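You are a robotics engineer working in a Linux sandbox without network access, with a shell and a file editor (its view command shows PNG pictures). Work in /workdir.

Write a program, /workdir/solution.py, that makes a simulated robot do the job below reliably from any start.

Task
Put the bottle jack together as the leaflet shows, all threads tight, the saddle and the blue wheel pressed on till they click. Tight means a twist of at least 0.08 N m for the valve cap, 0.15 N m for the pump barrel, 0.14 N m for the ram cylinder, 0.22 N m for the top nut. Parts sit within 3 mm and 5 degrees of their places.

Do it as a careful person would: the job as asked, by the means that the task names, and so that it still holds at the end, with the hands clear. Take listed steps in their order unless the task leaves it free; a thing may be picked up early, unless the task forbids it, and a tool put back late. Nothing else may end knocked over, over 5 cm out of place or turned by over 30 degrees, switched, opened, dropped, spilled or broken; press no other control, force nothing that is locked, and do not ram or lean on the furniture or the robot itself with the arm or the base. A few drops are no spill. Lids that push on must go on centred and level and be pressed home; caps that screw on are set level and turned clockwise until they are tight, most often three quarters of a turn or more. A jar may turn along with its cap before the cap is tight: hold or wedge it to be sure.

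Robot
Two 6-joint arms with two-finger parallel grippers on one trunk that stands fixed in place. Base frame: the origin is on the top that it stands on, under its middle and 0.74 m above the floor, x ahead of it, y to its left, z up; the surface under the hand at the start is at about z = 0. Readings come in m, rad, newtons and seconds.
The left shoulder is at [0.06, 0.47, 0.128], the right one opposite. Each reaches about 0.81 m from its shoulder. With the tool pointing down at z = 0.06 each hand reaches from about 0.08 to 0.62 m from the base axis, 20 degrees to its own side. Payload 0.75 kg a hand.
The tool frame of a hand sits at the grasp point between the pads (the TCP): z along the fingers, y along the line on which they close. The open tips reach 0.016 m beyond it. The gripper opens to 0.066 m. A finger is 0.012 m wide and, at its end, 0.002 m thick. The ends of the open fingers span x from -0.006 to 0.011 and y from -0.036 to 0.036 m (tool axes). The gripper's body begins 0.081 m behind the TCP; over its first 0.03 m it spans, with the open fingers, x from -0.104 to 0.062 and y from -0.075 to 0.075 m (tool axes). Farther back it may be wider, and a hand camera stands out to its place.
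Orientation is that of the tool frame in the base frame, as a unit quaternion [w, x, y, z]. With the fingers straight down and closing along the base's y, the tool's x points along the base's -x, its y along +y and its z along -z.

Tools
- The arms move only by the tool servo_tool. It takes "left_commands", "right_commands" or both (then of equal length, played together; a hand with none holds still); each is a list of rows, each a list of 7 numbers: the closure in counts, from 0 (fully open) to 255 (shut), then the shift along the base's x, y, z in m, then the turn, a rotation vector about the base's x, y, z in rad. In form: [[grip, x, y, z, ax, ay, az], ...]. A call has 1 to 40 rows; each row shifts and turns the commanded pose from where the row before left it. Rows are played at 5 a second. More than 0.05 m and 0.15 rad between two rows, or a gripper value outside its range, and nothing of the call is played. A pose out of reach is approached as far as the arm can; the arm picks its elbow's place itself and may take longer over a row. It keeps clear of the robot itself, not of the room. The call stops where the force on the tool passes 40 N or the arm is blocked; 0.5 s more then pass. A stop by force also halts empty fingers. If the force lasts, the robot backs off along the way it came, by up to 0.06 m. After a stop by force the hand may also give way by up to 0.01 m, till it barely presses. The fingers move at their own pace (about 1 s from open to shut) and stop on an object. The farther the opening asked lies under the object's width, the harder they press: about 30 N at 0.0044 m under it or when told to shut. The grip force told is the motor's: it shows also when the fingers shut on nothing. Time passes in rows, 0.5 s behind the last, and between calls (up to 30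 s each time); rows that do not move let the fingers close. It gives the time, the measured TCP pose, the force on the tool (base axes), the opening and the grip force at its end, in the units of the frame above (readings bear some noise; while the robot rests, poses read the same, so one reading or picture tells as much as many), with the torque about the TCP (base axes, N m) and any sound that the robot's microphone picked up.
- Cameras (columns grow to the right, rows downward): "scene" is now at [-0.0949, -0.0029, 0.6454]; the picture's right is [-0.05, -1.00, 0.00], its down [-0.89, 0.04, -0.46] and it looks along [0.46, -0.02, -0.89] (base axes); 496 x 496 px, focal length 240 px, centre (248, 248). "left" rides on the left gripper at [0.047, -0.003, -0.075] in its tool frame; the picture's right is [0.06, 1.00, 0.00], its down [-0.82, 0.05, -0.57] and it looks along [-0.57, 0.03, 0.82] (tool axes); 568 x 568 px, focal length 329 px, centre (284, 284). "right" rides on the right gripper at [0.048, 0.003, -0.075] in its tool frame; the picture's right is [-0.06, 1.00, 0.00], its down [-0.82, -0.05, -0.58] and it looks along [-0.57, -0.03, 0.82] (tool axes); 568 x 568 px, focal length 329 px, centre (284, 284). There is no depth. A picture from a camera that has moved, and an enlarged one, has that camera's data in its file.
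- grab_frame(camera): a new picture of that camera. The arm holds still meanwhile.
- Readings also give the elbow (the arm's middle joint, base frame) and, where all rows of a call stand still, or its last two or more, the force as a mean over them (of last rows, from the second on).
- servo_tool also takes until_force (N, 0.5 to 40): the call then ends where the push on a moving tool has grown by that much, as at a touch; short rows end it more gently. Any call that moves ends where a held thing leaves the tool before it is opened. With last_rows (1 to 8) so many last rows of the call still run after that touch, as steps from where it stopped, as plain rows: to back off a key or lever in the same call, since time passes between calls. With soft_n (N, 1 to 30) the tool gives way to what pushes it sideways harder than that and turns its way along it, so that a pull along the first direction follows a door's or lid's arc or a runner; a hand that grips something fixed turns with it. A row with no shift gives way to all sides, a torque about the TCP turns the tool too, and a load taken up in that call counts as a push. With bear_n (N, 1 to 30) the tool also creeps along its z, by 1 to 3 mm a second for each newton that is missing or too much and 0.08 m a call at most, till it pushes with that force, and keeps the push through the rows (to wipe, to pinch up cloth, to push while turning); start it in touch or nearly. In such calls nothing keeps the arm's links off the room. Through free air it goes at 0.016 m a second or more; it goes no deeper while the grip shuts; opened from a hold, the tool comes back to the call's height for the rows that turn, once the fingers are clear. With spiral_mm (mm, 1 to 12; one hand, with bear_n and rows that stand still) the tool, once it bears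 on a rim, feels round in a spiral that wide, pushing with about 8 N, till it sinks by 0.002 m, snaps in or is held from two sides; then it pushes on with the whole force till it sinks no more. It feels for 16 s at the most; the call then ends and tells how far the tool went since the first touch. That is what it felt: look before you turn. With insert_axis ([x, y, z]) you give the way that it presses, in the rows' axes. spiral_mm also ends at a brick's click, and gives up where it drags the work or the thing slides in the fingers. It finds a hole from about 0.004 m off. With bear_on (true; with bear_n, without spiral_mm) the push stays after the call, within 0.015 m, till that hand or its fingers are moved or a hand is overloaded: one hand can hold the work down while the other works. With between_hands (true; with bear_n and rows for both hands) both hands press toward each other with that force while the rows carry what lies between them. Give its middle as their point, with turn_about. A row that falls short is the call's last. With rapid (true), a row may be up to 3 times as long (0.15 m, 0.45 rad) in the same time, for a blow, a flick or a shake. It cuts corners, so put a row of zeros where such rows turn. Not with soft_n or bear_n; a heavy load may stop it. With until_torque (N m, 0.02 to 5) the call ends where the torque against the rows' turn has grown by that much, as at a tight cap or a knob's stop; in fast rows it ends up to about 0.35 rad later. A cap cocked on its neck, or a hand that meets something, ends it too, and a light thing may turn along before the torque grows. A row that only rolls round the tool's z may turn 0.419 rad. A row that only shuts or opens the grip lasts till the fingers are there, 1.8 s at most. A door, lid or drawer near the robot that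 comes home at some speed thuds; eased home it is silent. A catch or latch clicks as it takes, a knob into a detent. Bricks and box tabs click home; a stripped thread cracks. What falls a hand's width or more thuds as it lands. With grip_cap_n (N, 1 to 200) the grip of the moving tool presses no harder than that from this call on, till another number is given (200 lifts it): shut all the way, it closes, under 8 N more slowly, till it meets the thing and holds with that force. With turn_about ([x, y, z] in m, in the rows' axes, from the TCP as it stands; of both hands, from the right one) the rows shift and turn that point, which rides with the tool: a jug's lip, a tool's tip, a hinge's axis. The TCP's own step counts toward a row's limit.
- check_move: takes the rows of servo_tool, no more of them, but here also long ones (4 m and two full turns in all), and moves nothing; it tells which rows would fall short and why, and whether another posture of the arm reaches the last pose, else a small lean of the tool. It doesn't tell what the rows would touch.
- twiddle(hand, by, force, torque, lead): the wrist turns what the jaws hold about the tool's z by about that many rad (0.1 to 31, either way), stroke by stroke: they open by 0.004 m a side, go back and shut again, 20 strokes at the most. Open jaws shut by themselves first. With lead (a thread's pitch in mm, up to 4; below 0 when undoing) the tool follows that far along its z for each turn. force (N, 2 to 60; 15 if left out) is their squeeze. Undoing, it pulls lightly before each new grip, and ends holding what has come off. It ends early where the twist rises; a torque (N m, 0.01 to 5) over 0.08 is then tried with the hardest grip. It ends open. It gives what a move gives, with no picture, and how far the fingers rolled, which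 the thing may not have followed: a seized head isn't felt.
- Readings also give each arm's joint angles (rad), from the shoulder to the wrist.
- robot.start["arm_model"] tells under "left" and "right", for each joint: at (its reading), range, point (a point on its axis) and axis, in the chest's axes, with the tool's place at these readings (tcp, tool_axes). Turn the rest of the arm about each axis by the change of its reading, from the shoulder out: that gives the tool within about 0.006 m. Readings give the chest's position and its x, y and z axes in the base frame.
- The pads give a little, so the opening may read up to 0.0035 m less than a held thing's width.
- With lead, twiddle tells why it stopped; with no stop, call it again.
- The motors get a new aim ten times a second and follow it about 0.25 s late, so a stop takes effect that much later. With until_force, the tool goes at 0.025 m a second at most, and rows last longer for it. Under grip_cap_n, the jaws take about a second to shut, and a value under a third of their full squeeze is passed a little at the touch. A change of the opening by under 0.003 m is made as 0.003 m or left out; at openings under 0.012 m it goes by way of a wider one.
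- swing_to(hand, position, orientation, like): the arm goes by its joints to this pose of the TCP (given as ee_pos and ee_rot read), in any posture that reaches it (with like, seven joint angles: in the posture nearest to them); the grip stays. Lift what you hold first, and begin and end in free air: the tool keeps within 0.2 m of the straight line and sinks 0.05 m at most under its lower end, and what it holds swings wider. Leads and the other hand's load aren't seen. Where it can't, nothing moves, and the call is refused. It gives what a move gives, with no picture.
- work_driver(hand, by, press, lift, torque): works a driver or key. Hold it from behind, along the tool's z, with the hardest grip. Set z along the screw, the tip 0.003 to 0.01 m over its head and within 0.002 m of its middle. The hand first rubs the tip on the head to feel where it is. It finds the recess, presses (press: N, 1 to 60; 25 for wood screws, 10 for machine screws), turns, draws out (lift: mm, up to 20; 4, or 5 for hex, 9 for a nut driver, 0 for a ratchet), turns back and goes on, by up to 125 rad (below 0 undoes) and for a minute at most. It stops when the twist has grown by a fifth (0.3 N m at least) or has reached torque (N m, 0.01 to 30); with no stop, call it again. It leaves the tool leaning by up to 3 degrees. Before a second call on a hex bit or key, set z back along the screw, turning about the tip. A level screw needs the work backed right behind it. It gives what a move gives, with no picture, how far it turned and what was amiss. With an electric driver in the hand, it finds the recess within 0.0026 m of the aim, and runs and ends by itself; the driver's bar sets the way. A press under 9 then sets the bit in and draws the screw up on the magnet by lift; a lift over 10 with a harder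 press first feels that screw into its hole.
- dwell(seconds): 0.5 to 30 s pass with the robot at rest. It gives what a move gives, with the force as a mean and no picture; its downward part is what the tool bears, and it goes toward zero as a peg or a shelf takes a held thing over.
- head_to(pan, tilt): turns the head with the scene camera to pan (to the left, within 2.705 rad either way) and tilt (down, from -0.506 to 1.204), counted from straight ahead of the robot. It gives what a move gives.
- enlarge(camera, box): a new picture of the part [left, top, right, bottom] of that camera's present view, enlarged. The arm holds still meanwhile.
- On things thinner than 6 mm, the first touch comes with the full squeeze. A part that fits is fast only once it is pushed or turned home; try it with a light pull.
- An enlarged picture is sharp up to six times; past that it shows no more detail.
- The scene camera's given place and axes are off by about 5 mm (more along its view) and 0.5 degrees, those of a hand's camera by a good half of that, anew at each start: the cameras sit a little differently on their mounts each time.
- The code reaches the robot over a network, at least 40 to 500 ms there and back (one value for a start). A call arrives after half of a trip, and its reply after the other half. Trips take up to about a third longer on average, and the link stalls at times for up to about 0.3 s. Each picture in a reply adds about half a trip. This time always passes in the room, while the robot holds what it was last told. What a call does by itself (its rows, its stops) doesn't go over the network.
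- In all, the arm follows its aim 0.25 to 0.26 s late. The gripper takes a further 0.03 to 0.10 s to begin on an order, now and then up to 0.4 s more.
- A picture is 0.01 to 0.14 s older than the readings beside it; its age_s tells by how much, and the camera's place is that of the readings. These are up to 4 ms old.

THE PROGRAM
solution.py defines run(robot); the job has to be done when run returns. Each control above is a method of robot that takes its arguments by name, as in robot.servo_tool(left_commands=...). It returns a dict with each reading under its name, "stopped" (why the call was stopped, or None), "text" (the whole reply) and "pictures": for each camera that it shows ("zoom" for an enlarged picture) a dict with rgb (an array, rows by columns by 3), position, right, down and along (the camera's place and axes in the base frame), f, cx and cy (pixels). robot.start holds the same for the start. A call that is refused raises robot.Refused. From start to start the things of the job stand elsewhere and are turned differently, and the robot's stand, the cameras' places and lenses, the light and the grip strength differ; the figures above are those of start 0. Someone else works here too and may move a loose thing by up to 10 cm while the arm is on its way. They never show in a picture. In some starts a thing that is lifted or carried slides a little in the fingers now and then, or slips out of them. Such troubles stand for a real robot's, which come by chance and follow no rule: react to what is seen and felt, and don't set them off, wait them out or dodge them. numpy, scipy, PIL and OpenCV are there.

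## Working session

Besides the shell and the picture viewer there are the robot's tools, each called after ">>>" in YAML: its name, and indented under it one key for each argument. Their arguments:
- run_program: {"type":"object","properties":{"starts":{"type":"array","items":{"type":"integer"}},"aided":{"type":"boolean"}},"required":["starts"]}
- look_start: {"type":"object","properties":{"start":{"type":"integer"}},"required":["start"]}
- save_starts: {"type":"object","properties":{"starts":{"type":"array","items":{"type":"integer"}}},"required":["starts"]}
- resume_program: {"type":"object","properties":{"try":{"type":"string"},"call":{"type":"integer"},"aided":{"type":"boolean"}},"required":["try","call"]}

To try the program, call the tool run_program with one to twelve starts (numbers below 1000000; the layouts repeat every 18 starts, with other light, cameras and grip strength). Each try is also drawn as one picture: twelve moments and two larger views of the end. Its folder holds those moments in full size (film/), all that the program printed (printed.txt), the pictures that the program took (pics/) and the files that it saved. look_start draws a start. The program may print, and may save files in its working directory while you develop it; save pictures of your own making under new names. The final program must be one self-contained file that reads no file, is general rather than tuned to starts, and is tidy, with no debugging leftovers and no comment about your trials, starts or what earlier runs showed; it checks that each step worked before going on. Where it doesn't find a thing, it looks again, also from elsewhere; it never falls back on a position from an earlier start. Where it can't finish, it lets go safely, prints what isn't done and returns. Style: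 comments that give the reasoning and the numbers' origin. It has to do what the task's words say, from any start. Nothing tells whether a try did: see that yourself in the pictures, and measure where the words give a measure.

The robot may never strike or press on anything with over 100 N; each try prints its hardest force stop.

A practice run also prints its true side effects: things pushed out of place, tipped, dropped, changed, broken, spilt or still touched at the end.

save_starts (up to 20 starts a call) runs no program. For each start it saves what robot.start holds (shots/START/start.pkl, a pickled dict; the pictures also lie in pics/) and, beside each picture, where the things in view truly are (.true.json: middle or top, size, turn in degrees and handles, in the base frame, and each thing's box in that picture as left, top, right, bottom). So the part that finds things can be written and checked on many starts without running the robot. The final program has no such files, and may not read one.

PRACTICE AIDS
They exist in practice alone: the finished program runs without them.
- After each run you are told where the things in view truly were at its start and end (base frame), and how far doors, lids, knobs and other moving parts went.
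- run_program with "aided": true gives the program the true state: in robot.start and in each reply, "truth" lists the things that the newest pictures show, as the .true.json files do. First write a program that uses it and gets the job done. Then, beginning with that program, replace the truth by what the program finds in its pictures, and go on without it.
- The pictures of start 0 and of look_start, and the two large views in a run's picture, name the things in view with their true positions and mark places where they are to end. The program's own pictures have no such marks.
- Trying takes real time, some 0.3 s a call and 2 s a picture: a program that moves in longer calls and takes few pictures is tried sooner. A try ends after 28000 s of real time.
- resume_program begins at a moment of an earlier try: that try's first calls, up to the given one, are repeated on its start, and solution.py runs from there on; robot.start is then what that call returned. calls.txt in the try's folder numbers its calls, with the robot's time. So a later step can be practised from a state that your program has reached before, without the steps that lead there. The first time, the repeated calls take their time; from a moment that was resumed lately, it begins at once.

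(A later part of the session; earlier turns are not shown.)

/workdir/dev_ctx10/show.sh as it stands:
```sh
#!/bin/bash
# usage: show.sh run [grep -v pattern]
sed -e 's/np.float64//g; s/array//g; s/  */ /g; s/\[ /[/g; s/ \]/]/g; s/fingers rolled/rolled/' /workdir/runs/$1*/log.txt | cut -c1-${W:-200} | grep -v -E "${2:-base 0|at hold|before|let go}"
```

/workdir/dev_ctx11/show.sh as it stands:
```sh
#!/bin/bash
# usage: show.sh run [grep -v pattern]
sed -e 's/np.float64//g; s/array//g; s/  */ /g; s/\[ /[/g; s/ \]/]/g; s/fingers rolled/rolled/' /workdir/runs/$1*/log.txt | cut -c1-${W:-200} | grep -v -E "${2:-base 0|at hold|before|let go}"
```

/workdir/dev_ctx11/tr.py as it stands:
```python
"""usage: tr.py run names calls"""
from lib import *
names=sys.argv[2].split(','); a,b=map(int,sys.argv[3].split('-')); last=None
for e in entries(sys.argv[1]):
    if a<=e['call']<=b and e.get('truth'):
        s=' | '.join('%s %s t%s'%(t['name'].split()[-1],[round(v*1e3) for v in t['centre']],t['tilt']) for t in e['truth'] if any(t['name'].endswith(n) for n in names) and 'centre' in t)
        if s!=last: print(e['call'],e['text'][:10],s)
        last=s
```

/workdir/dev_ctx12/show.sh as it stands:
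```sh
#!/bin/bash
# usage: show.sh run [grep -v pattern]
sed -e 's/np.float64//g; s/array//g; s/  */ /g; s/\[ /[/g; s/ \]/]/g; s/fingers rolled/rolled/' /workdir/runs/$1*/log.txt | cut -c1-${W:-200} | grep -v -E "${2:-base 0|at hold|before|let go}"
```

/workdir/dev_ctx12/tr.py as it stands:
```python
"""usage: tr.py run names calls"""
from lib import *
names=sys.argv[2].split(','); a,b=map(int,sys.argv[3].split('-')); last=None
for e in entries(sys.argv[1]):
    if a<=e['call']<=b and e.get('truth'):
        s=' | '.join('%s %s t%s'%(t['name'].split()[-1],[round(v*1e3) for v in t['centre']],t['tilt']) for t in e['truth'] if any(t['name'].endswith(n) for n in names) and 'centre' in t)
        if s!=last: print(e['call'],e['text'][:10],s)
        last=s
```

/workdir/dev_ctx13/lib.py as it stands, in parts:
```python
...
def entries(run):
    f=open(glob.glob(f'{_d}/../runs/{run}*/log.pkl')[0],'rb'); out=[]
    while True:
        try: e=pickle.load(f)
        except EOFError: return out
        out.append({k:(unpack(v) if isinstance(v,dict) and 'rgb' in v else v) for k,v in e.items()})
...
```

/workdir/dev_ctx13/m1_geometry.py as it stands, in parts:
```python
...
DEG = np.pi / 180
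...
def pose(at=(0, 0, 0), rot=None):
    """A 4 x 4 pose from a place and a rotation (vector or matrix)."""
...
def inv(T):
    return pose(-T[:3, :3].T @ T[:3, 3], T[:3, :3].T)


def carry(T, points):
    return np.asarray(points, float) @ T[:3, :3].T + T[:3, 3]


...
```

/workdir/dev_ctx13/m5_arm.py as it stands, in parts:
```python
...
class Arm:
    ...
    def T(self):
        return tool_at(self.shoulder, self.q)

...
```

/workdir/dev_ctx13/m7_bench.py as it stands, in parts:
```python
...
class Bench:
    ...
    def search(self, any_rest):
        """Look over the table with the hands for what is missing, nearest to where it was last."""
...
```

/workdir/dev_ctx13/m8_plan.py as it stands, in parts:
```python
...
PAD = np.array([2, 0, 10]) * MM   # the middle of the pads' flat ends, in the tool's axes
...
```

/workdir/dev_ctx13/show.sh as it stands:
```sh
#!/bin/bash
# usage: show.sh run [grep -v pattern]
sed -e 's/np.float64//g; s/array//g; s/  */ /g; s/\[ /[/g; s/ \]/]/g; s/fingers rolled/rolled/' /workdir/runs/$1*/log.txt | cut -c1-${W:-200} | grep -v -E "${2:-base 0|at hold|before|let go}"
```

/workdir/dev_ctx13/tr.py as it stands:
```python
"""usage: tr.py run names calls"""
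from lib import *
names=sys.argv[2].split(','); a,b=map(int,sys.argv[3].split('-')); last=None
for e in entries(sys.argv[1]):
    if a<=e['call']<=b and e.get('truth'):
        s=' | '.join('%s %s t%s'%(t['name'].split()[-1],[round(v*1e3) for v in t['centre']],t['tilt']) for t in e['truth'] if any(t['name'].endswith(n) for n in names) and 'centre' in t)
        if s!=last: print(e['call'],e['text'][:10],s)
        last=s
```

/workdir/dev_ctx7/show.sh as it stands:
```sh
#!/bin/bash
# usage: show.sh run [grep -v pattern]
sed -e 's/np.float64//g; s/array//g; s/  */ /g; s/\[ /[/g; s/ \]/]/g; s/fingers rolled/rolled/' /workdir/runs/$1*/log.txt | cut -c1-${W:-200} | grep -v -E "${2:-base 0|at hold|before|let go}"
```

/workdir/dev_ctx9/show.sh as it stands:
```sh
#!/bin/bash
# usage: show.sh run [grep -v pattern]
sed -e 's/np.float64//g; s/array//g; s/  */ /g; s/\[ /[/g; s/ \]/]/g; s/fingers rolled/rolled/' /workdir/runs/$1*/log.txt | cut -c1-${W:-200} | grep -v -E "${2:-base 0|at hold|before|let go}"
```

View /tmp/a.png

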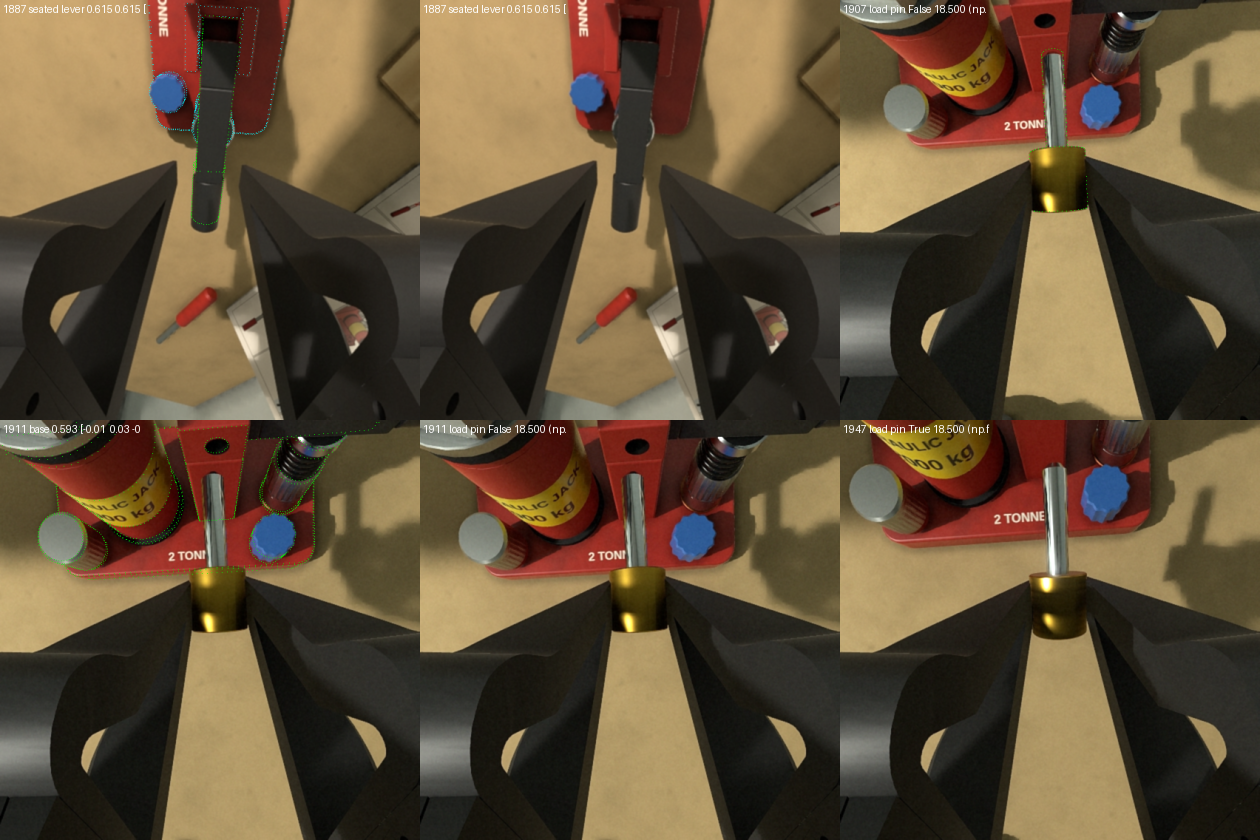

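```bash
cd /workdir/dev && W=190 ./show.sh 050_start121 "zzzz" | awk -F'[][]' '$2>=1830 && $2<=1843'; python3 - <<'E'
from lib import *
for e in entries('050_start121'):
    if 1830<=e['call']<=1890 and e.get('truth'):
        print(e['call'], e['text'][:14], [(t['name'],np.round(np.array(t['centre'])*1e3,1).tolist(),t['yaw'],t['tilt']) for t in e['truth'] if t['name'] in('pump lever','jack base')])
E
grep -n '"lever"' m2_parts.py; grep -n -i "fork" m2_parts.py; python3 v.py 050_start121 1839r,1839refind,1850l,1850lr,1857l,1857b 420
```

```text
[1831] plan lever 0.368 left tilts [0, 0] to [316.08 111.44 93.] cam [-1. 0.] hold Hold(station=52, lean=-1.5707963267948966, aside=0, cant=0, rise=0)
[1835] other way 0.773
[1835] refind lever 0.936 [0.8 0.7 -0.] -0.011
[1843] at hold [0.22 -0.2 -1.09 2.36 -0.37 2.55]
1835 refind lever 0 [('jack base', [306.0, 126.0, 51.0], -57.0, 0), ('pump lever', [150.0, 2.0, 9.0], -135.0, 0)]
1850 load lever Fal [('jack base', [306.0, 126.0, 51.0], -57.0, 0), ('pump lever', [347.0, 60.0, 138.0], -57.0, 1)]
1850 base 0.743 [ 0 [('jack base', [306.0, 126.0, 51.0], -57.0, 0), ('pump lever', [347.0, 60.0, 138.0], -57.0, 1)]
1857 load lever Fal [('jack base', [306.0, 126.0, 51.0], -57.0, 0), ('pump lever', [346.0, 66.0, 122.0], -57.0, 1)]
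1857 base 0.740 [-0 [('jack base', [306.0, 126.0, 51.0], -57.0, 0), ('pump lever', [346.0, 66.0, 122.0], -57.0, 1)]
1887 base 0.551 [-0 [('jack base', [306.0, 126.0, 51.0], -57.0, 0), ('pump lever', [346.0, 63.0, 92.0], -59.0, 1)]
1887 seated lever 0 [('jack base', [306.0, 126.0, 51.0], -57.0, 0), ('pump lever', [346.0, 63.0, 92.0], -59.0, 1)]
72:    "lever": [box(BLACK, -8.7, 8.7, -7.9, 7.9, 0, 69), rod(BLACK, 9.4, 69, 107), hole(6.5, (0, 0, 107)),
119:    "lever": [(lying(107, 9.2), FULL)],
13:FORK = 14.4   # half the outer width of the fork
35:              box(RED, 10.4, 33.6, -FORK, FORK, PLATE, 82.1), box(RED, 10.4, 13.4, -9.1, 9.1, 82.1, 97.4),
41:                   box(RED, 10.4, 33.6, *sorted((side * 9.1, side * FORK)), 82.1, 101.7),
42:                   spot(4.2, (PIVOT[0], side * FORK, PIVOT[2]), -side * X * np.pi / 2),Traceback (most recent call last):
  File "/workdir/dev/v.py", line 17, in <module>
    e=[e for e in E if e['call']==n and 'pic' in e and e['text'].startswith(w)][-1]
      ~~~~~~~~~~~~~~~~~~~~~~~~~~~~~~~~~~~~~~~~~~~~~~~~~~~~~~~~~~~~~~~~~~~~~~~~~^^^^
IndexError: list index out of range
```

```bash
cd /workdir/dev && cat m2_parts.py
```

```text
# ---------------------------------------------------------------- the parts
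# All sizes are in mm, measured in enlarged camera pictures. A round part has its own z along its
# axis, pointing away from the place that it goes into, and its origin in the end that goes first.

TABLE, RED, STEEL, BLACK, BRASS, BLUE, COPPER, PAPER, FINGER = range(9)

PLATE = 18.0
PORTS = [(-67, 29), (-67, -29)]
RING, STUD, WHEEL_STUD = (-27, 0), (65, 0), (55, -33)
PIVOT = (23, 0, 93)
FORK = 14.4   # half the outer width of the fork
RACK = [("seal", (0, 0, 0)), ("seal", (-80, 0, 0)), ("washer", (58, -17, 0))]


def rod(stuff, radius, z0, z1, chamfer=0.0, at=(0, 0, 0), rot=None):
    top = [(radius, z1 - chamfer), (radius - chamfer, z1)] if chamfer else [(radius, z1)]
    return Lathe(stuff, [(0, z0), (radius, z0), *top, (0, z1)], at, rot)


def tube(stuff, inner, outer, z0, z1, at=(0, 0, 0)):
    return Lathe(stuff, [(inner, z0), (outer, z0), (outer, z1), (inner, z1), (inner, z0)], at)


def spot(radius, at, rot=None):
    """A hole, drawn as a dark disc."""
    return Lathe(BLACK, [(radius, 0.05), (0, 0.05)], at, rot)


def base_solids():
    edge, top = rounded(86.7, 46.7, 11.7), rounded(85.7, 45.7, 10.7)
    solids = [prism(RED, edge, 1, PLATE - 1),
              Block(RED, [(*p, PLATE - 1) for p in edge], [(*p, PLATE) for p in top]),
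              box(RED, 10.4, 33.6, -FORK, FORK, PLATE, 82.1), box(RED, 10.4, 13.4, -9.1, 9.1, 82.1, 97.4),
              tube(STEEL, 16.45, 21.5, PLATE, 29.2, (*RING, 0)),
              rod(STEEL, 6.9, PLATE, 30.8, at=(*STUD, 0)), spot(1.8, (*STUD, 30.8)),
              rod(RED, 8, PLATE, 22.3, at=(*WHEEL_STUD, 0)), rod(STEEL, 4, 22.3, 32.7, at=(*WHEEL_STUD, 0))]
    for side, port in zip((1, -1), PORTS):
        solids += [rod(RED, 12.9, PLATE, 23.1, at=(*port, 0)), tube(STEEL, 6.3, 10.35, 23.1, 31.7, (*port, 0)),
                   box(RED, 10.4, 33.6, *sorted((side * 9.1, side * FORK)), 82.1, 101.7),
                   spot(4.2, (PIVOT[0], side * FORK, PIVOT[2]), -side * X * np.pi / 2),
                   spot(4.2, (PIVOT[0], side * 9.1, PIVOT[2]), side * X * np.pi / 2)]
    return solids


def polygon(n, radius):
    return [(radius * np.cos(a), radius * np.sin(a)) for a in np.arange(n) * 2 * np.pi / n]


def hole(radius, at, rot=None):
    """A hole of no sure colour."""
    return Lathe(TABLE, [(radius, 0.05), (0, 0.05)], at, rot)


SHAPE = {
    "base": base_solids(),
    "valve": [rod(BRASS, 6, 0.4, 10.2), rod(BLACK, 6.05, 10.2, 12.2), rod(BRASS, 6, 12.2, 23.6, 1)],
    "cap": [Lathe(STEEL, [(0, 21), (10.6, 21), (10.6, 0), (14.4, 0), (14.4, 23.5), (12.9, 25), (0, 25)])],
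    "washer": [tube(COPPER, 7.4, 13.9, 0.2, 2.2)],
    "barrel": [tube(STEEL, 7.2, 12.8, 0.2, 13), tube(STEEL, 5.4, 12.8, 13, 35.8), tube(STEEL, 5.4, 8, 35.8, 40.8)],
    "seal": [tube(BLACK, 22, 27.25, 0.5, 4.5)],
    "cylinder": [tube(STEEL, 11.6, 16, 0.6, 114.4)],
    "ram": [rod(STEEL, 11, 0, 136.4, 1), rod(STEEL, 6, 136.4, 146, 1)],
    "tank": [tube(RED, 22, 25.45, 0.4, 25), rod(BRASS, 25.45, 25, 59), rod(RED, 25.45, 59, 80), hole(16.6, (0, 0, 80)),
             tube(RED, 16.6, 25.45, 80, 84.5), tube(RED, 16.6, 20.5, 84.5, 89.5)],
    "nut": [tube(STEEL, 16.4, 27.2, 0.2, 3.5), prism(STEEL, polygon(6, 26.7), 3.5, 25.9), spot(11.6, (0, 0, 25.9))],
    "wheel": [rod(BLUE, 12.4, 0, 16.6)],
    "saddle": [rod(BLACK, 15.9, 0, 16, 1.4)],
    "spring": [tube(BLACK, 9, 11.2, 0.4, 19.4)],
    "plunger": [rod(STEEL, 5, 0.3, 35.6), rod(STEEL, 12.4, 35.6, 41.7, 0.8)],
    "lever": [box(BLACK, -8.7, 8.7, -7.9, 7.9, 0, 69), rod(BLACK, 9.4, 69, 107), hole(6.5, (0, 0, 107)),
              hole(4.5, (0, 7.9, 9), -X * np.pi / 2), hole(4.5, (0, -7.9, 9), X * np.pi / 2)],
    "pin": [rod(STEEL, 3.9, 0.3, 34.3), rod(BRASS, 10.3, 34.3, 55.7)],
    "handle": [rod(STEEL, 6, 0.3, 80), rod(RED, 11.25, 80, 163.5, 1.5)],
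    # The rack, about its inner seal: the board, two rails under each seal, the washer's peg and a socket.
    "rack": [box(TABLE, -112, 117, -40, 40, 0, 6), *(box(TABLE, x - 3, x + 3, -35, 35, 6, 16) for x in (-93, -67, -13, 13)),
             rod(TABLE, 10, 6, 16, at=(58, -17, 0)), rod(TABLE, 5, 16, 23, at=(58, -17, 0)), rod(TABLE, 11, 6, 32, at=(100, 22, 0))],
    # An A3 sheet on a stand that leans back by 30 degrees.
    "leaflet": [Block(PAPER, [(0, -210, 0), (150, -210, 0), (150, 210, 0), (0, 210, 0)],
                      [(148, -210, 257), (152, -210, 257), (152, 210, 257), (148, 210, 257)])],
}


def lying(length, radius, other=None):
    """How a round part lies, with its middle over the origin and its z along x. With other, it
    rests on that radius at its own origin and on the first one at its far end."""
    other = radius if other is None else other
    slope = np.arctan2(radius - other, length)
    return pose((-length / 2 * MM, 0, other * MM), Y * (np.pi / 2 - slope))


def standing(height=0.0):
    return pose((0, 0, height * MM))


def overturned(length):
    return pose((0, 0, length * MM), X * np.pi)


# The ways in which each kind rests, each with the turn after which it looks the same (0: any).
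# The first is how it is laid out for the job; the others occur after a fall.
FULL, HALF = 2 * np.pi, np.pi
RESTS = {
    "base": [(standing(), FULL)],
    "valve": [(standing(), 0), (lying(24, 6), HALF)],
    "cap": [(standing(), 0), (lying(25, 14), FULL), (overturned(25), 0)],
    "washer": [(standing(16), 0), (standing(), 0)],
    "barrel": [(lying(41, 12.6), FULL), (standing(), 0), (overturned(41), 0)],
    "seal": [(standing(16), 0), (standing(), 0)],
    "cylinder": [(lying(115, 15.6), HALF), (standing(), 0)],
    "ram": [(standing(), 0), (lying(146, 11), FULL)],
    "tank": [(standing(), 0), (lying(90, 25), FULL), (overturned(90), 0)],
    "nut": [(standing(), FULL / 6), (overturned(26), FULL / 6), (lying(26, 27), FULL)],
    "wheel": [(standing(), 0), (lying(16.6, 12), FULL), (overturned(16.6), 0)],
    "saddle": [(standing(), 0), (lying(16, 15.5), FULL), (overturned(16), 0)],
    "spring": [(standing(), 0), (lying(20, 11), HALF)],
    "plunger": [(standing(), 0), (lying(36, 12.4, 5), FULL), (overturned(42), 0)],
    "lever": [(lying(107, 9.2), FULL)],
    "pin": [(lying(56, 9.8), FULL), (overturned(56), 0)],
    "handle": [(lying(165, 11), FULL)],
}
# The parts whose ends look alike, with their lengths.
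EITHER_WAY = {"spring": 20, "seal": 5, "washer": 2.4, "valve": 24, "cylinder": 115}


@functools.lru_cache(64)
def finger_solids(width):
    """Both fingers at an opening (mm), in the tool's axes. Each row: z, back and front x, inner and outer y from the
    half opening. The inner faces draw apart behind the tips, so the fingers pinch with their ends."""
    sections = [(16.6, -1.7, 8.4, 0, 1.3), (-30, -18, 17.5, 4.5, 22.5), (-44, -25, 27, 5.9, 27),
                (-52, -27, 28.5, 6.7, 28), (-75, -21, 21, 7, 28)]
    solids = []
    for side in (1, -1):
        rings = [[(x, side * (width / 2 + y), z) for x, y in ((x0, y0), (x1, y0), (x1, y1), (x0, y1))]
                 for z, x0, x1, y0, y1 in sections]
        solids += [Block(FINGER, a, b) for a, b in zip(rings, rings[1:])]
    return solids


# The gripper's body, its camera, the bracket across from that, and the wrist, in the tool's axes.
PALM = [box(FINGER, -22, 22, -78, 78, -95, -72), box(FINGER, -35, 35, -75, 75, -115, -95),
        box(FINGER, 35, 62, -22, 22, -115, -70), box(FINGER, -115, -35, -32, 32, -130, -90),
        box(FINGER, -38, 38, -38, 38, -165, -115)]
```

```bash
cd /workdir/dev && W=170 ./show.sh 050_start124 "zzzz" | awk '/plan washer/{f=1} f{print} /saved 4 /{exit}' | grep -v "advance"; python3 tr.py 050_start124 "washer" 1-2100 | head -30
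```

```text
[379] plan washer 1.201 left tilts [0, 0] to [288.09 -22.61 18.] cam [1. -0.] hold Hold(station=1.5, lean=0.0, aside=0, cant=0, rise=0)
[382] refind washer 0.964 [-1.44 -2.01 0.] 3.687
[386] at hold [-0.18 0.08 -0. 1.91 0.69 -3.61]
[387] gripped 26.700 [-0.02 0.39 -0.04 0.77 5.04 -3.66]
[393] load washer False 26.700 ((0.04), ([0.59, -0.43, 0.41, 0.01, -0. , 0.])) ((0.29), ([0.43, -0.85, 2.97, 0.11, 0.17, 0.]))
[393] base 0.596 [0.33 0.51 0.08 -0.15 0.13 -0.04]
[402] load washer False 26.700 ((0.33), ([-0.09, -0.14, 0.07, 0.04, 0.03, -0.])) ((0.36), ([0.98, -0.33, -1.23, 0.09, -0.22, -0.]))
[402] base 0.625 [0.13 0.4 0.47 0.05 -0.14 0.06]
[406] trim left 10.9 side [0.78 1.39 0.] tilt [0.14 -0.42 0.25] F [-3.8 8.3 0.] w 26.7 
[407] trim left 10.5 side [0.05 0.67 0.] tilt [-0.03 -0.26 -0.16] F [2.5 -4.6 -0.5] w 26.7 
[408] trim left 10.6 side [-0.52 0.16 0.] tilt [-0.28 -0.2 -0.32] F [-0.7 -0.2 -1.1] w 26.7 
[409] trim left 9.9 side [-0.54 0.16 0.] tilt [-0.29 -0.21 0.17] F [3.7 -9. -0.3] w 26.7 
[410] bear left 9.6 side [0.31 -1.32 0.] tilt [-0.03 0.46 0.2] F [3.62 -7.6 2.75] w 26.7 
[411] circle left 7.0 side [1.3 -1.15 0.] tilt [0.4 0.99 0.5] F [-0.6 1.6 0.4] w 26.7 
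[412] bear left 6.1 side [1.48 -1.78 0.] tilt [0.38 1.15 0.51] F [-0.31 1.26 4.02] w 26.7 
[413] bear left 6.1 side [1.48 -1.78 0.] tilt [0.38 1.15 0.51] F [-0.53 1.43 4.99] w 26.7 
[415] let go [288.8 -20.89 39.15] [-0.3 0.4 0.85]
[420] base 0.583 [-0.1 -0.25 -0.06 -0.06 -0.1 0.]
[420] seated washer 0.631 0.631 [-0.41 0.36 2.29] 0.219
[420] saved 4 wall 1116 cpu 109 clock 679
12 stock [] 
15 view left  washer [452, 169, 17] t0
18 view left  
25 view left  washer [452, 169, 17] t0
28 view left  
32 view left  washer [452, 169, 17] t0
61 base 0.662 
108 refind val washer [452, 169, 17] t0
191 refind cap 
203 load cap F washer [452, 169, 17] t0
283 base 0.490 
286 refind cap washer [452, 169, 17] t0
297 load cap F 
382 refind was washer [452, 169, 17] t0
393 load washe washer [293, -27, 68] t1
402 load washe washer [288, -27, 48] t1
420 base 0.583 washer [291, -26, 28] t44
741 base 0.434 washer [294, -64, 1] t0
744 refind sea 
863 seal in ha washer [294, -64, 1] t0
890 base 0.605 
969 load cylin washer [294, -64, 1] t0
1006 refind cyl 
1053 refind cyl washer [294, -64, 1] t0
1149 base 0.449 
1180 refind ram washer [294, -64, 1] t0
1227 refind tan 
1265 load tank  washer [294, -64, 1] t0
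1294 base 0.495 
1297 base 0.519 washer [294, -64, 1] t0
```

```bash
cd /workdir/dev && python3 v.py 050_start124 382refind,393l,393lr,402l,420s,420sr 420; W=150 ./show.sh 050_start124 "zzzz" | awk -F'[][]' '$2>=420 && $2<=760' | grep -v "advance\|trim" | awk 'NR<22 || /seated|saved/'
```

```text
[420] base 0.583 [-0.1 -0.25 -0.06 -0.06 -0.1 0.]
[420] seated washer 0.631 0.631 [-0.41 0.36 2.29] 0.219
[420] saved 4 wall 1116 cpu 109 clock 679
[420] plan barrel 1.434 right tilts [45, 45] to [125. 0. 0.] cam [-0.66 -0.25] hold Hold(station=32, lean=0.7853981633974483, aside=0, cant=0, rise=0)
[424] other way 0.856
[424] refind barrel 0.913 [1.47 0.41 0.] 0.028
[429] at hold [-0.54 -0.02 -0.1 -3.5 1.05 5.64]
[430] gripped 24.300 [-0.49 -0.12 0.02 2.05 -1.29 5.31]
[436] load barrel False 24.300 ((0.44), ([0.99, 0.65, 0.91, 0.09, 0.06, 0.09])) ((0.44), ([0.99, 0.75, 1.1 , 0.29, -0.16, 0.3]))
[440] put left -0.3 side [0.17 2.16 0.] tilt [-0.21 0.57 -0.31] F [1.09 1.05 1.01] w 24.3 
[441] let go [129.58 -7.39 36.69] [0.74 0.93 1.86]
[444] plan barrel 0.971 left tilts [0, 0] to [288.82 -22.87 20.3] cam [-1. 0.] hold Hold(station=32, lean=0.0, aside=0, cant=0, rise=0)
[448] refind barrel 0.741 [-0.36 1.28 -0.] 6.613
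[455] at hold [-0.16 0.5 0.11 0.39 -5.23 -3.24]
[456] gripped 24.600 [0.38 0.29 0.12 1.46 -0.9 -3.39]
[462] load barrel False 24.600 ((0.16), ([0.22, -0.48, 0.01, 0.19, 0.07, 0.])) ((0.27), ([-0.21, -0.75, 2.41, 0.37, -0.14, 0.01]))
[462] base 0.525 [-0.65 0.16 -0.76 0. 0.11 -0.21]
[468] load barrel False 24.600 ((0.33), ([0.05, -0. , -0.02, -0.06, -0.02, 0.])) ((0.34), ([0.22, -0.07, -0.25, -0.19, -0.12, 0.]))
[468] base 0.542 [-0.11 -0.59 -0.38 0.23 0.08 0.32]
[476] bear left 3.1 side [-0.03 1.73 0.] tilt [-0.01 0.13 -0.07] F [2.49 -3.85 4.71] w 24.3 
[476] strokes -0.280 0.280
[741] seated barrel 0.654 0.654 [-0.02 -0.15 -0.82] 0.374
[741] saved 5 wall 1585 cpu 119 clock 1057
```

View /tmp/a.png

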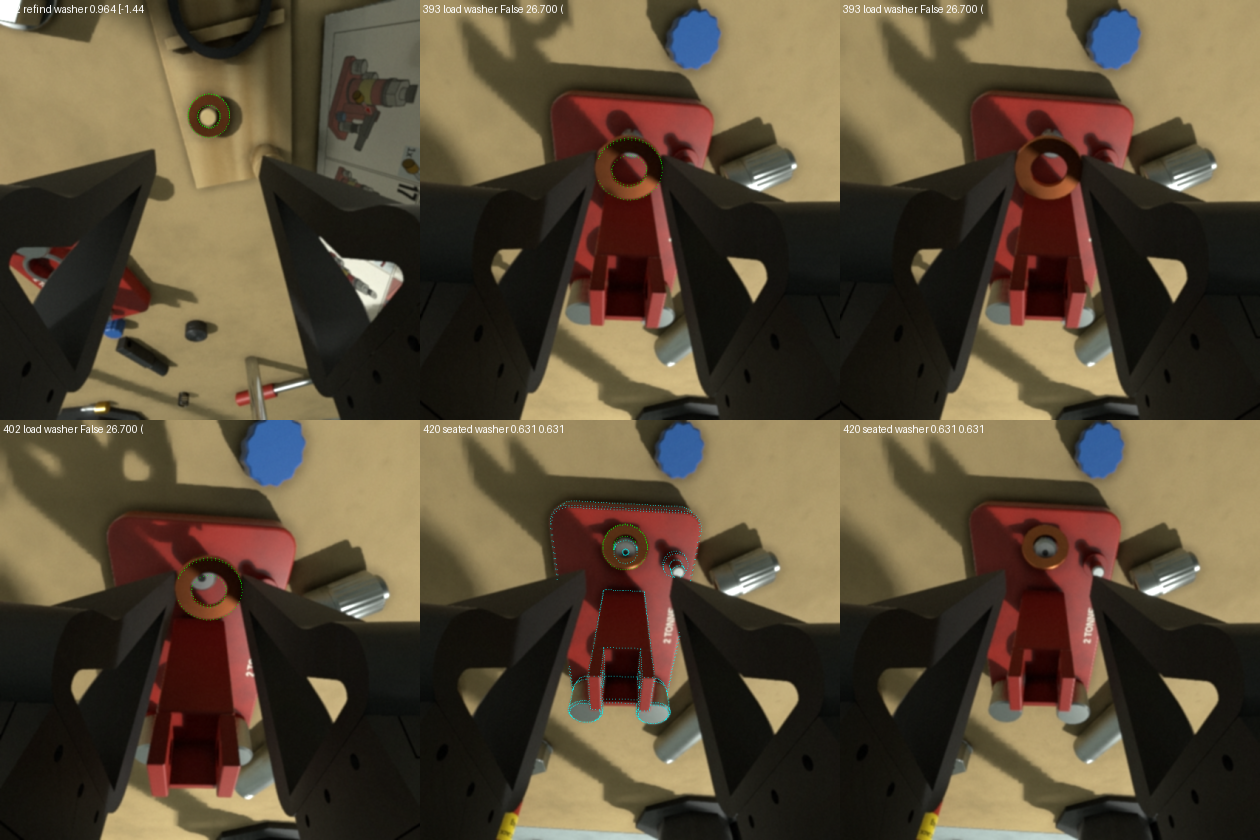

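```bash
cd /workdir/dev && for s in 108 110 111 112 113 116 117 120 121 122 123 124; do echo "== $s"; W=170 ./show.sh 050_start$s "zzzz" | awk '/plan washer/{f=1} f{print} /saved 4 /{exit}' | python3 -c "
import sys,re
o=[]
for l in sys.stdin:
    w=l.split()
    if w[1] in('advance','trim','bear','circle'):
        m=re.search(r'left (\S+) side \[(\S+) (\S+)',l)
        if float(m[1])<17: o.append('%s%s(%.1f,%.1f)'%(w[1][0],m[1],float(m[2]),float(m[3])))
    elif w[1]=='load':
        m=re.findall(r'\(\((\S+)\), \(\[([^\]]*)\]',l); o.append('L'+'/'.join('%s:%s'%(a,','.join('%.1f'%float(v) for v in b.split(',')[:3])) for a,b in m))
    elif w[1]=='seated': o.append('S'+' '.join(w[3:]))
    elif w[1]=='TROUBLE': o.append('\nTROUBLE')
print(' '.join(o))
"; done
```

```text
== 108
L0.44:0.5,-0.8,0.2/0.47:0.7,-1.1,-0.3 L0.46:0.1,-0.2,-0.2/0.48:0.3,-0.3,-0.7 a15.8(0.1,0.7) a15.8(0.3,-0.1) a15.7(0.1,-0.6) t15.7(0.1,-0.6) t15.6(0.1,-0.6) t15.6(0.1,-0.6) t15.6(0.1,-0.5) a13.1(-0.5,-1.3) a9.2(-0.1,-0.1) b5.9(-0.7,-0.0) b5.9(-0.7,-0.0) S0.619 0.619 [-0. -0.15 0.26] 0.269
== 110
L0.5:0.5,0.0,0.4/0.52:0.5,0.0,0.6 L0.46:0.2,0.1,-0.2/0.46:0.4,0.1,-0.5 a13.0(1.0,1.0) t13.0(1.2,1.0) t13.1(0.7,2.3) t13.1(1.4,0.6) t12.1(1.2,0.2) a10.0(1.5,0.0) b7.8(1.3,-0.3) b6.1(1.5,0.1) b5.1(1.4,0.1) b5.2(1.4,0.1) S0.644 0.644 [-0.19 -0.08 0.92] 0.157
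== 111
L0.55:0.1,-0.4,0.3/0.55:0.1,-0.5,0.5 L0.48:-0.0,-0.1,0.1/0.49:-0.1,-0.1,0.1 a16.7(-0.5,0.8) a15.6(0.0,0.4) a12.5(0.5,-0.1) a12.0(0.7,0.1) b3.4(1.3,-0.8) b3.4(1.3,-0.8) S0.614 0.614 [-0.08 -0.18 0.39] 0.168
== 112
L0.51:0.6,0.5,0.0/0.52:0.9,0.6,-0.4 L0.48:0.1,0.1,-0.2/0.47:0.3,0.1,-0.5 a16.4(-0.8,-0.9) a13.4(-1.2,-0.2) t13.0(-1.5,0.6) t15.0(-0.7,-0.7) t15.0(-0.9,-0.6) t14.9(-0.9,-0.7) a12.6(-0.8,-0.3) a7.7(-1.5,0.1) b5.4(-1.3,-0.2) b4.6(-1.4,-0.4) b4.1(-1.4,-0.4) b4.2(-1.4,-0.4) S0.641 0.641 [-0.04 0.75 -0.39] 0.184
== 113
L0.37:0.0,0.4,0.1/0.36:-0.9,0.2,1.5 L0.35:-0.1,0.0,0.0/0.44:-1.2,0.0,1.7 a14.7(-0.9,-0.1) t14.1(-0.6,-0.6) t12.4(-0.7,-0.1) t12.7(-1.1,0.6) t12.7(-0.4,0.2) a10.9(-0.1,-0.7) a8.3(0.4,-0.4) b4.0(0.0,-0.9) b1.7(0.1,-1.5) b1.7(-0.0,-1.4) S0.572 0.572 [0.35 -0.15 -1.75] 0.262
== 116
L0.53:-0.0,0.5,0.2/0.54:-0.1,0.6,0.3 L0.49:-0.0,0.1,0.3/0.5:-0.2,0.1,0.6 a15.4(0.4,-2.0) t15.4(-0.3,-1.8) t15.3(-0.3,-1.8) t15.0(0.2,-0.8) t15.0(0.3,-0.8) a11.1(1.3,-1.6) a10.4(0.9,-1.4) b5.8(1.0,-0.9) b5.8(1.0,-0.9) S0.441 0.441 [-0.06 0.01 0.51] 0.031 S0.722 0.722 [-0.3 0.12 0.42] 0.197
== 117
L0.29:-0.8,0.6,-0.4/0.51:-1.8,1.1,1.4 L0.52:0.1,0.1,-0.1/0.52:0.2,0.1,-0.2 a14.2(-0.1,-1.9) t13.2(-0.3,-1.1) t13.1(-0.4,-1.0) t13.0(-0.4,-0.9) t12.8(-0.4,-0.8) a9.5(-1.8,-0.9) b7.1(-1.6,-1.0) b4.6(-1.6,-0.9) b3.8(-1.7,-1.1) b3.8(-1.7,-1.1) S0.621 0.621 [-0.13 0.05 0.54] 0.093
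== 120
L0.53:-0.2,-0.2,0.7/0.58:-0.6,-0.3,1.4 L0.45:0.0,-0.1,0.2/0.48:-0.3,-0.1,0.6 a15.1(0.0,-0.4) a13.5(-0.3,0.2) a12.0(-0.2,0.3) a10.3(-0.2,0.5) b10.2(-0.2,0.6) c9.1(-0.4,0.8) b9.1(-0.4,0.8) c9.1(-0.4,0.8) b9.0(-0.4,0.8) c9.1(-0.3,0.8) b9.0(-0.5,0.8) c9.1(-0.3,0.8) b9.0(-0.4,0.8) 
TROUBLE L0.26:-0.0,-0.2,0.0/0.5:0.1,-0.1,-0.2 
TROUBLE L0.39:0.2,0.2,0.0/0.39:0.2,0.2,0.0 L0.56:0.3,-0.2,0.7/0.56:-0.0,-0.2,1.2 L0.48:-0.1,-0.1,0.3/0.49:-0.4,0.0,0.8 a15.6(-0.3,0.6) t15.0(-0.7,1.5) t14.2(-0.1,0.5) t12.5(0.0,-0.5) t12.5(-0.1,-0.2) a9.7(-0.1,0.1) b9.6(-0.1,0.1) c8.1(-0.7,0.5) b8.1(-0.7,0.5) c8.1(-0.6,0.3) b8.1(-0.6,0.3) c8.3(-0.4,0.3) b8.0(-0.5,0.2) c9.0(-0.2,0.3) b8.2(-0.3,-0.1) b8.1(-0.3,-0.1) 
TROUBLE L0.23:-0.1,0.1,-0.1/0.52:0.9,0.1,1.6 
TROUBLE L0.48:-0.1,-0.1,-0.1/0.47:-0.1,-0.1,-0.2 L0.51:-0.1,-0.4,0.3/0.53:-0.4,-0.5,0.9 L0.51:-0.1,-0.0,0.3/0.5:-0.4,0.0,1.0 a12.5(-0.7,-0.1) t10.4(-1.4,1.6) t16.0(-0.5,-0.8) t16.0(-0.5,-0.9) t12.7(-0.5,0.3) a9.0(-1.0,0.8) b4.2(-1.1,0.6) b4.4(-1.4,0.9) S0.583 0.583 [-0.28 0.3 0.72] 0.184
== 121
L0.41:-1.0,0.9,-0.3/0.51:-1.5,1.1,0.5 L0.5:0.1,0.0,0.0/0.51:0.1,0.0,-0.0 a13.2(-1.3,0.2) t12.2(-0.8,-1.4) t12.2(-0.8,-1.4) t12.9(-1.4,-0.8) t13.5(-1.6,-0.0) a12.0(-0.7,-1.9) a7.8(-0.6,-1.8) b4.9(-0.5,-1.9) b4.5(-0.5,-1.9) S0.621 0.621 [-0.38 0.41 1.04] 0.114
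== 122
L0.45:-0.4,-0.8,0.0/0.47:-0.6,-0.9,0.5 L0.52:0.0,-0.2,0.0/0.53:-0.0,-0.2,0.1 a16.0(1.2,2.6) a14.1(1.8,1.3) t14.1(1.8,1.0) t14.0(0.2,-0.8) t13.0(0.1,-0.1) a12.7(0.4,-0.7) b12.6(0.4,-0.8) c5.9(1.6,0.4) b5.9(1.6,0.4) S0.530 0.530 [-0.26 0.39 1.26] 0.173
== 123
L0.38:-0.2,0.5,0.3/0.36:-0.4,0.6,0.8 L0.46:-0.0,0.2,0.1/0.45:-0.0,0.2,0.1 a16.8(1.2,0.4) a13.7(0.7,0.1) t13.4(1.7,-0.3) t12.9(1.0,0.3) t12.9(0.3,0.4) t13.0(0.1,0.1) a9.4(0.1,-0.6) b6.3(0.2,-0.9) b6.2(0.2,-0.8) S0.567 0.567 [-0.05 0.19 0.32] 0.084
== 124
L0.04:0.6,-0.4,0.4/0.29:0.4,-0.8,3.0 L0.33:-0.1,-0.1,0.1/0.36:1.0,-0.3,-1.2 a14.1(1.0,0.6) t10.9(0.8,1.4) t10.5(0.1,0.7) t10.6(-0.5,0.2) t9.9(-0.5,0.2) b9.6(0.3,-1.3) c7.0(1.3,-1.1) b6.1(1.5,-1.8) b6.1(1.5,-1.8) S0.631 0.631 [-0.41 0.36 2.29] 0.219
```

```bash
cd /workdir/dev && cat > /tmp/t.py <<'E'
from lib import *
for s in [108,110,111,112,113,116,117,120,121,122,123,124]:
    E=entries('050_start%d'%s)
    for i,e in enumerate(E):
        if e['text'].startswith('load washer') and i+1<len(E) and E[i+1]['text'].startswith('base') and E[i+1]['call']==e['call']:
            b=E[i+1]; tr={t['name']:t for t in e['truth']}
            if 'copper washer' in tr and 'jack base' in tr:
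                B=pose([*tr['jack base']['centre'][:2],0],Z*tr['jack base']['yaw']*DEG)
                true=carry(inv(B),tr['copper washer']['centre'])*1e3
                W=inv(b['Tc'])@inv(e['mount'])@e['seen']
                tool=inv(b['Tc'])@inv(e['mount'])
                est=carry(W,[0,0,1.2e-3])*1e3
                print(s,e['call'],'true',true.round(1),'tilt',tr['copper washer']['tilt'],'true-est in tool',(tool[:3,:3].T@(true-est)).round(1),'pad',((e['seen'][:3,3]-PAD)*1e3).round(1))
E
OMP_NUM_THREADS=1 python3 - < /tmp/t.py
```

```text
108 404 true [63.  -1.5 71. ] tilt 1 true-est in tool [-0.4 -0.1 -1.2] pad [ 1.  -0.8  2.2]
108 411 true [64.8 -0.6 45. ] tilt 0 true-est in tool [-0.4 -0.3 -0.9] pad [ 1.1 -1.1  2. ]
110 453 true [66.1 -0.4 71. ] tilt 2 true-est in tool [ 0.1  0.3 -0.5] pad [ 1.  -0.   1.2]
110 462 true [63.6  0.8 45. ] tilt 0 true-est in tool [-0.4  0.1 -0.3] pad [1.2 0.1 1.1]
111 356 true [64.1  4.9 51. ] tilt 0 true-est in tool [ 0.7 -0.6  0.2] pad [-0.3 -0.4  2.2]
111 360 true [66.  -2.2 44. ] tilt 0 true-est in tool [0.5 0.1 0.1] pad [-0.3 -0.5  2.3]
112 449 true [69.3  7.6 71. ] tilt 2 true-est in tool [ 0.2 -0.3 -0.4] pad [0.1 0.5 1.6]
112 457 true [66.1  2.7 44. ] tilt 0 true-est in tool [-0.3 -0.8 -0. ] pad [0.3 0.6 1.3]
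113 393 true [60.7 -4.6 71. ] tilt 2 true-est in tool [-1.  -0.   1.3] pad [0.4 0.4 1.8]
113 400 true [64.6 -1.5 42. ] tilt 0 true-est in tool [ 0.8  0.3 -0.5] pad [-0.8  0.4  3.6]
116 382 true [70.7  1.1 68. ] tilt 2 true-est in tool [-0.4  0.1 -0.1] pad [1.1 0.5 1.3]
116 389 true [64.4  0.3 42. ] tilt 0 true-est in tool [0.7 0.4 0. ] pad [1.1 0.6 1.5]
117 479 true [68.9  2.5 66. ] tilt 1 true-est in tool [ 0.2 -0.4 -0.7] pad [-1.6  1.1  2.3]
117 485 true [64.   3.4 43. ] tilt 0 true-est in tool [-0.2 -0.2 -0.1] pad [-1.5  1.2  2.2]
120 581 true [68.6  2.7 70. ] tilt 2 true-est in tool [0.1 0.2 0.6] pad [-0.1 -0.2  1.4]
120 588 true [67.4 -0.3 44. ] tilt 0 true-est in tool [-0.   0.2  0.6] pad [-0.1 -0.4  1.6]
120 624 true [63.8  0.2 44. ] tilt 27 true-est in tool [-0.2  0.9  0.3] pad [-0.6 -0.5  1.3]
120 667 true [69.3  2.  70. ] tilt 1 true-est in tool [0.6 0.1 0.4] pad [-0.5 -0.2  3.2]
120 675 true [67.4 -0.3 45. ] tilt 0 true-est in tool [ 0.4  0.2 -0.6] pad [-0.6 -0.3  3.5]
120 712 true [65.2  0.3 43. ] tilt 42 true-est in tool [ 0.9  0.4 -1.1] pad [-1.7 -0.3  3.9]
120 756 true [67.9  1.9 69. ] tilt 1 true-est in tool [-0.5  1.   0.8] pad [ 0.7 -0.4  1.9]
120 763 true [67.4 -0.3 41. ] tilt 0 true-est in tool [-0.3  0.5 -0.2] pad [ 0.6 -0.4  2.2]
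121 439 true [65.1  3.  71. ] tilt 2 true-est in tool [ 0.9 -0.5 -0.3] pad [-0.   1.1  2.9]
121 447 true [63.2  1.9 39. ] tilt 0 true-est in tool [ 0.6 -0.2 -0.2] pad [0.1 1.1 2.9]
122 397 true [66.   7.9 68. ] tilt 2 true-est in tool [ 0.6 -0.5 -0.9] pad [-0.1 -0.8  1.2]
122 403 true [65.8 -0.6 45. ] tilt 0 true-est in tool [ 0.3  0.  -0.2] pad [-0.  -1.   1.2]
123 490 true [64.9 -4.8 66. ] tilt 1 true-est in tool [ 0.1  0.5 -0.9] pad [0.1 0.5 1.3]
123 500 true [65.4  0.2 46. ] tilt 2 true-est in tool [-0.5  0.2 -0.9] pad [0.1 0.7 1.4]
124 393 true [68.2  2.4 68. ] tilt 1 true-est in tool [ 1.9 -0.6 -1.9] pad [ 0.4 -0.9  4.5]
124 402 true [67.4 -2.6 48. ] tilt 1 true-est in tool [ 2.3 -0.7 -3.5] pad [ 0.3 -1.   4.6]
```

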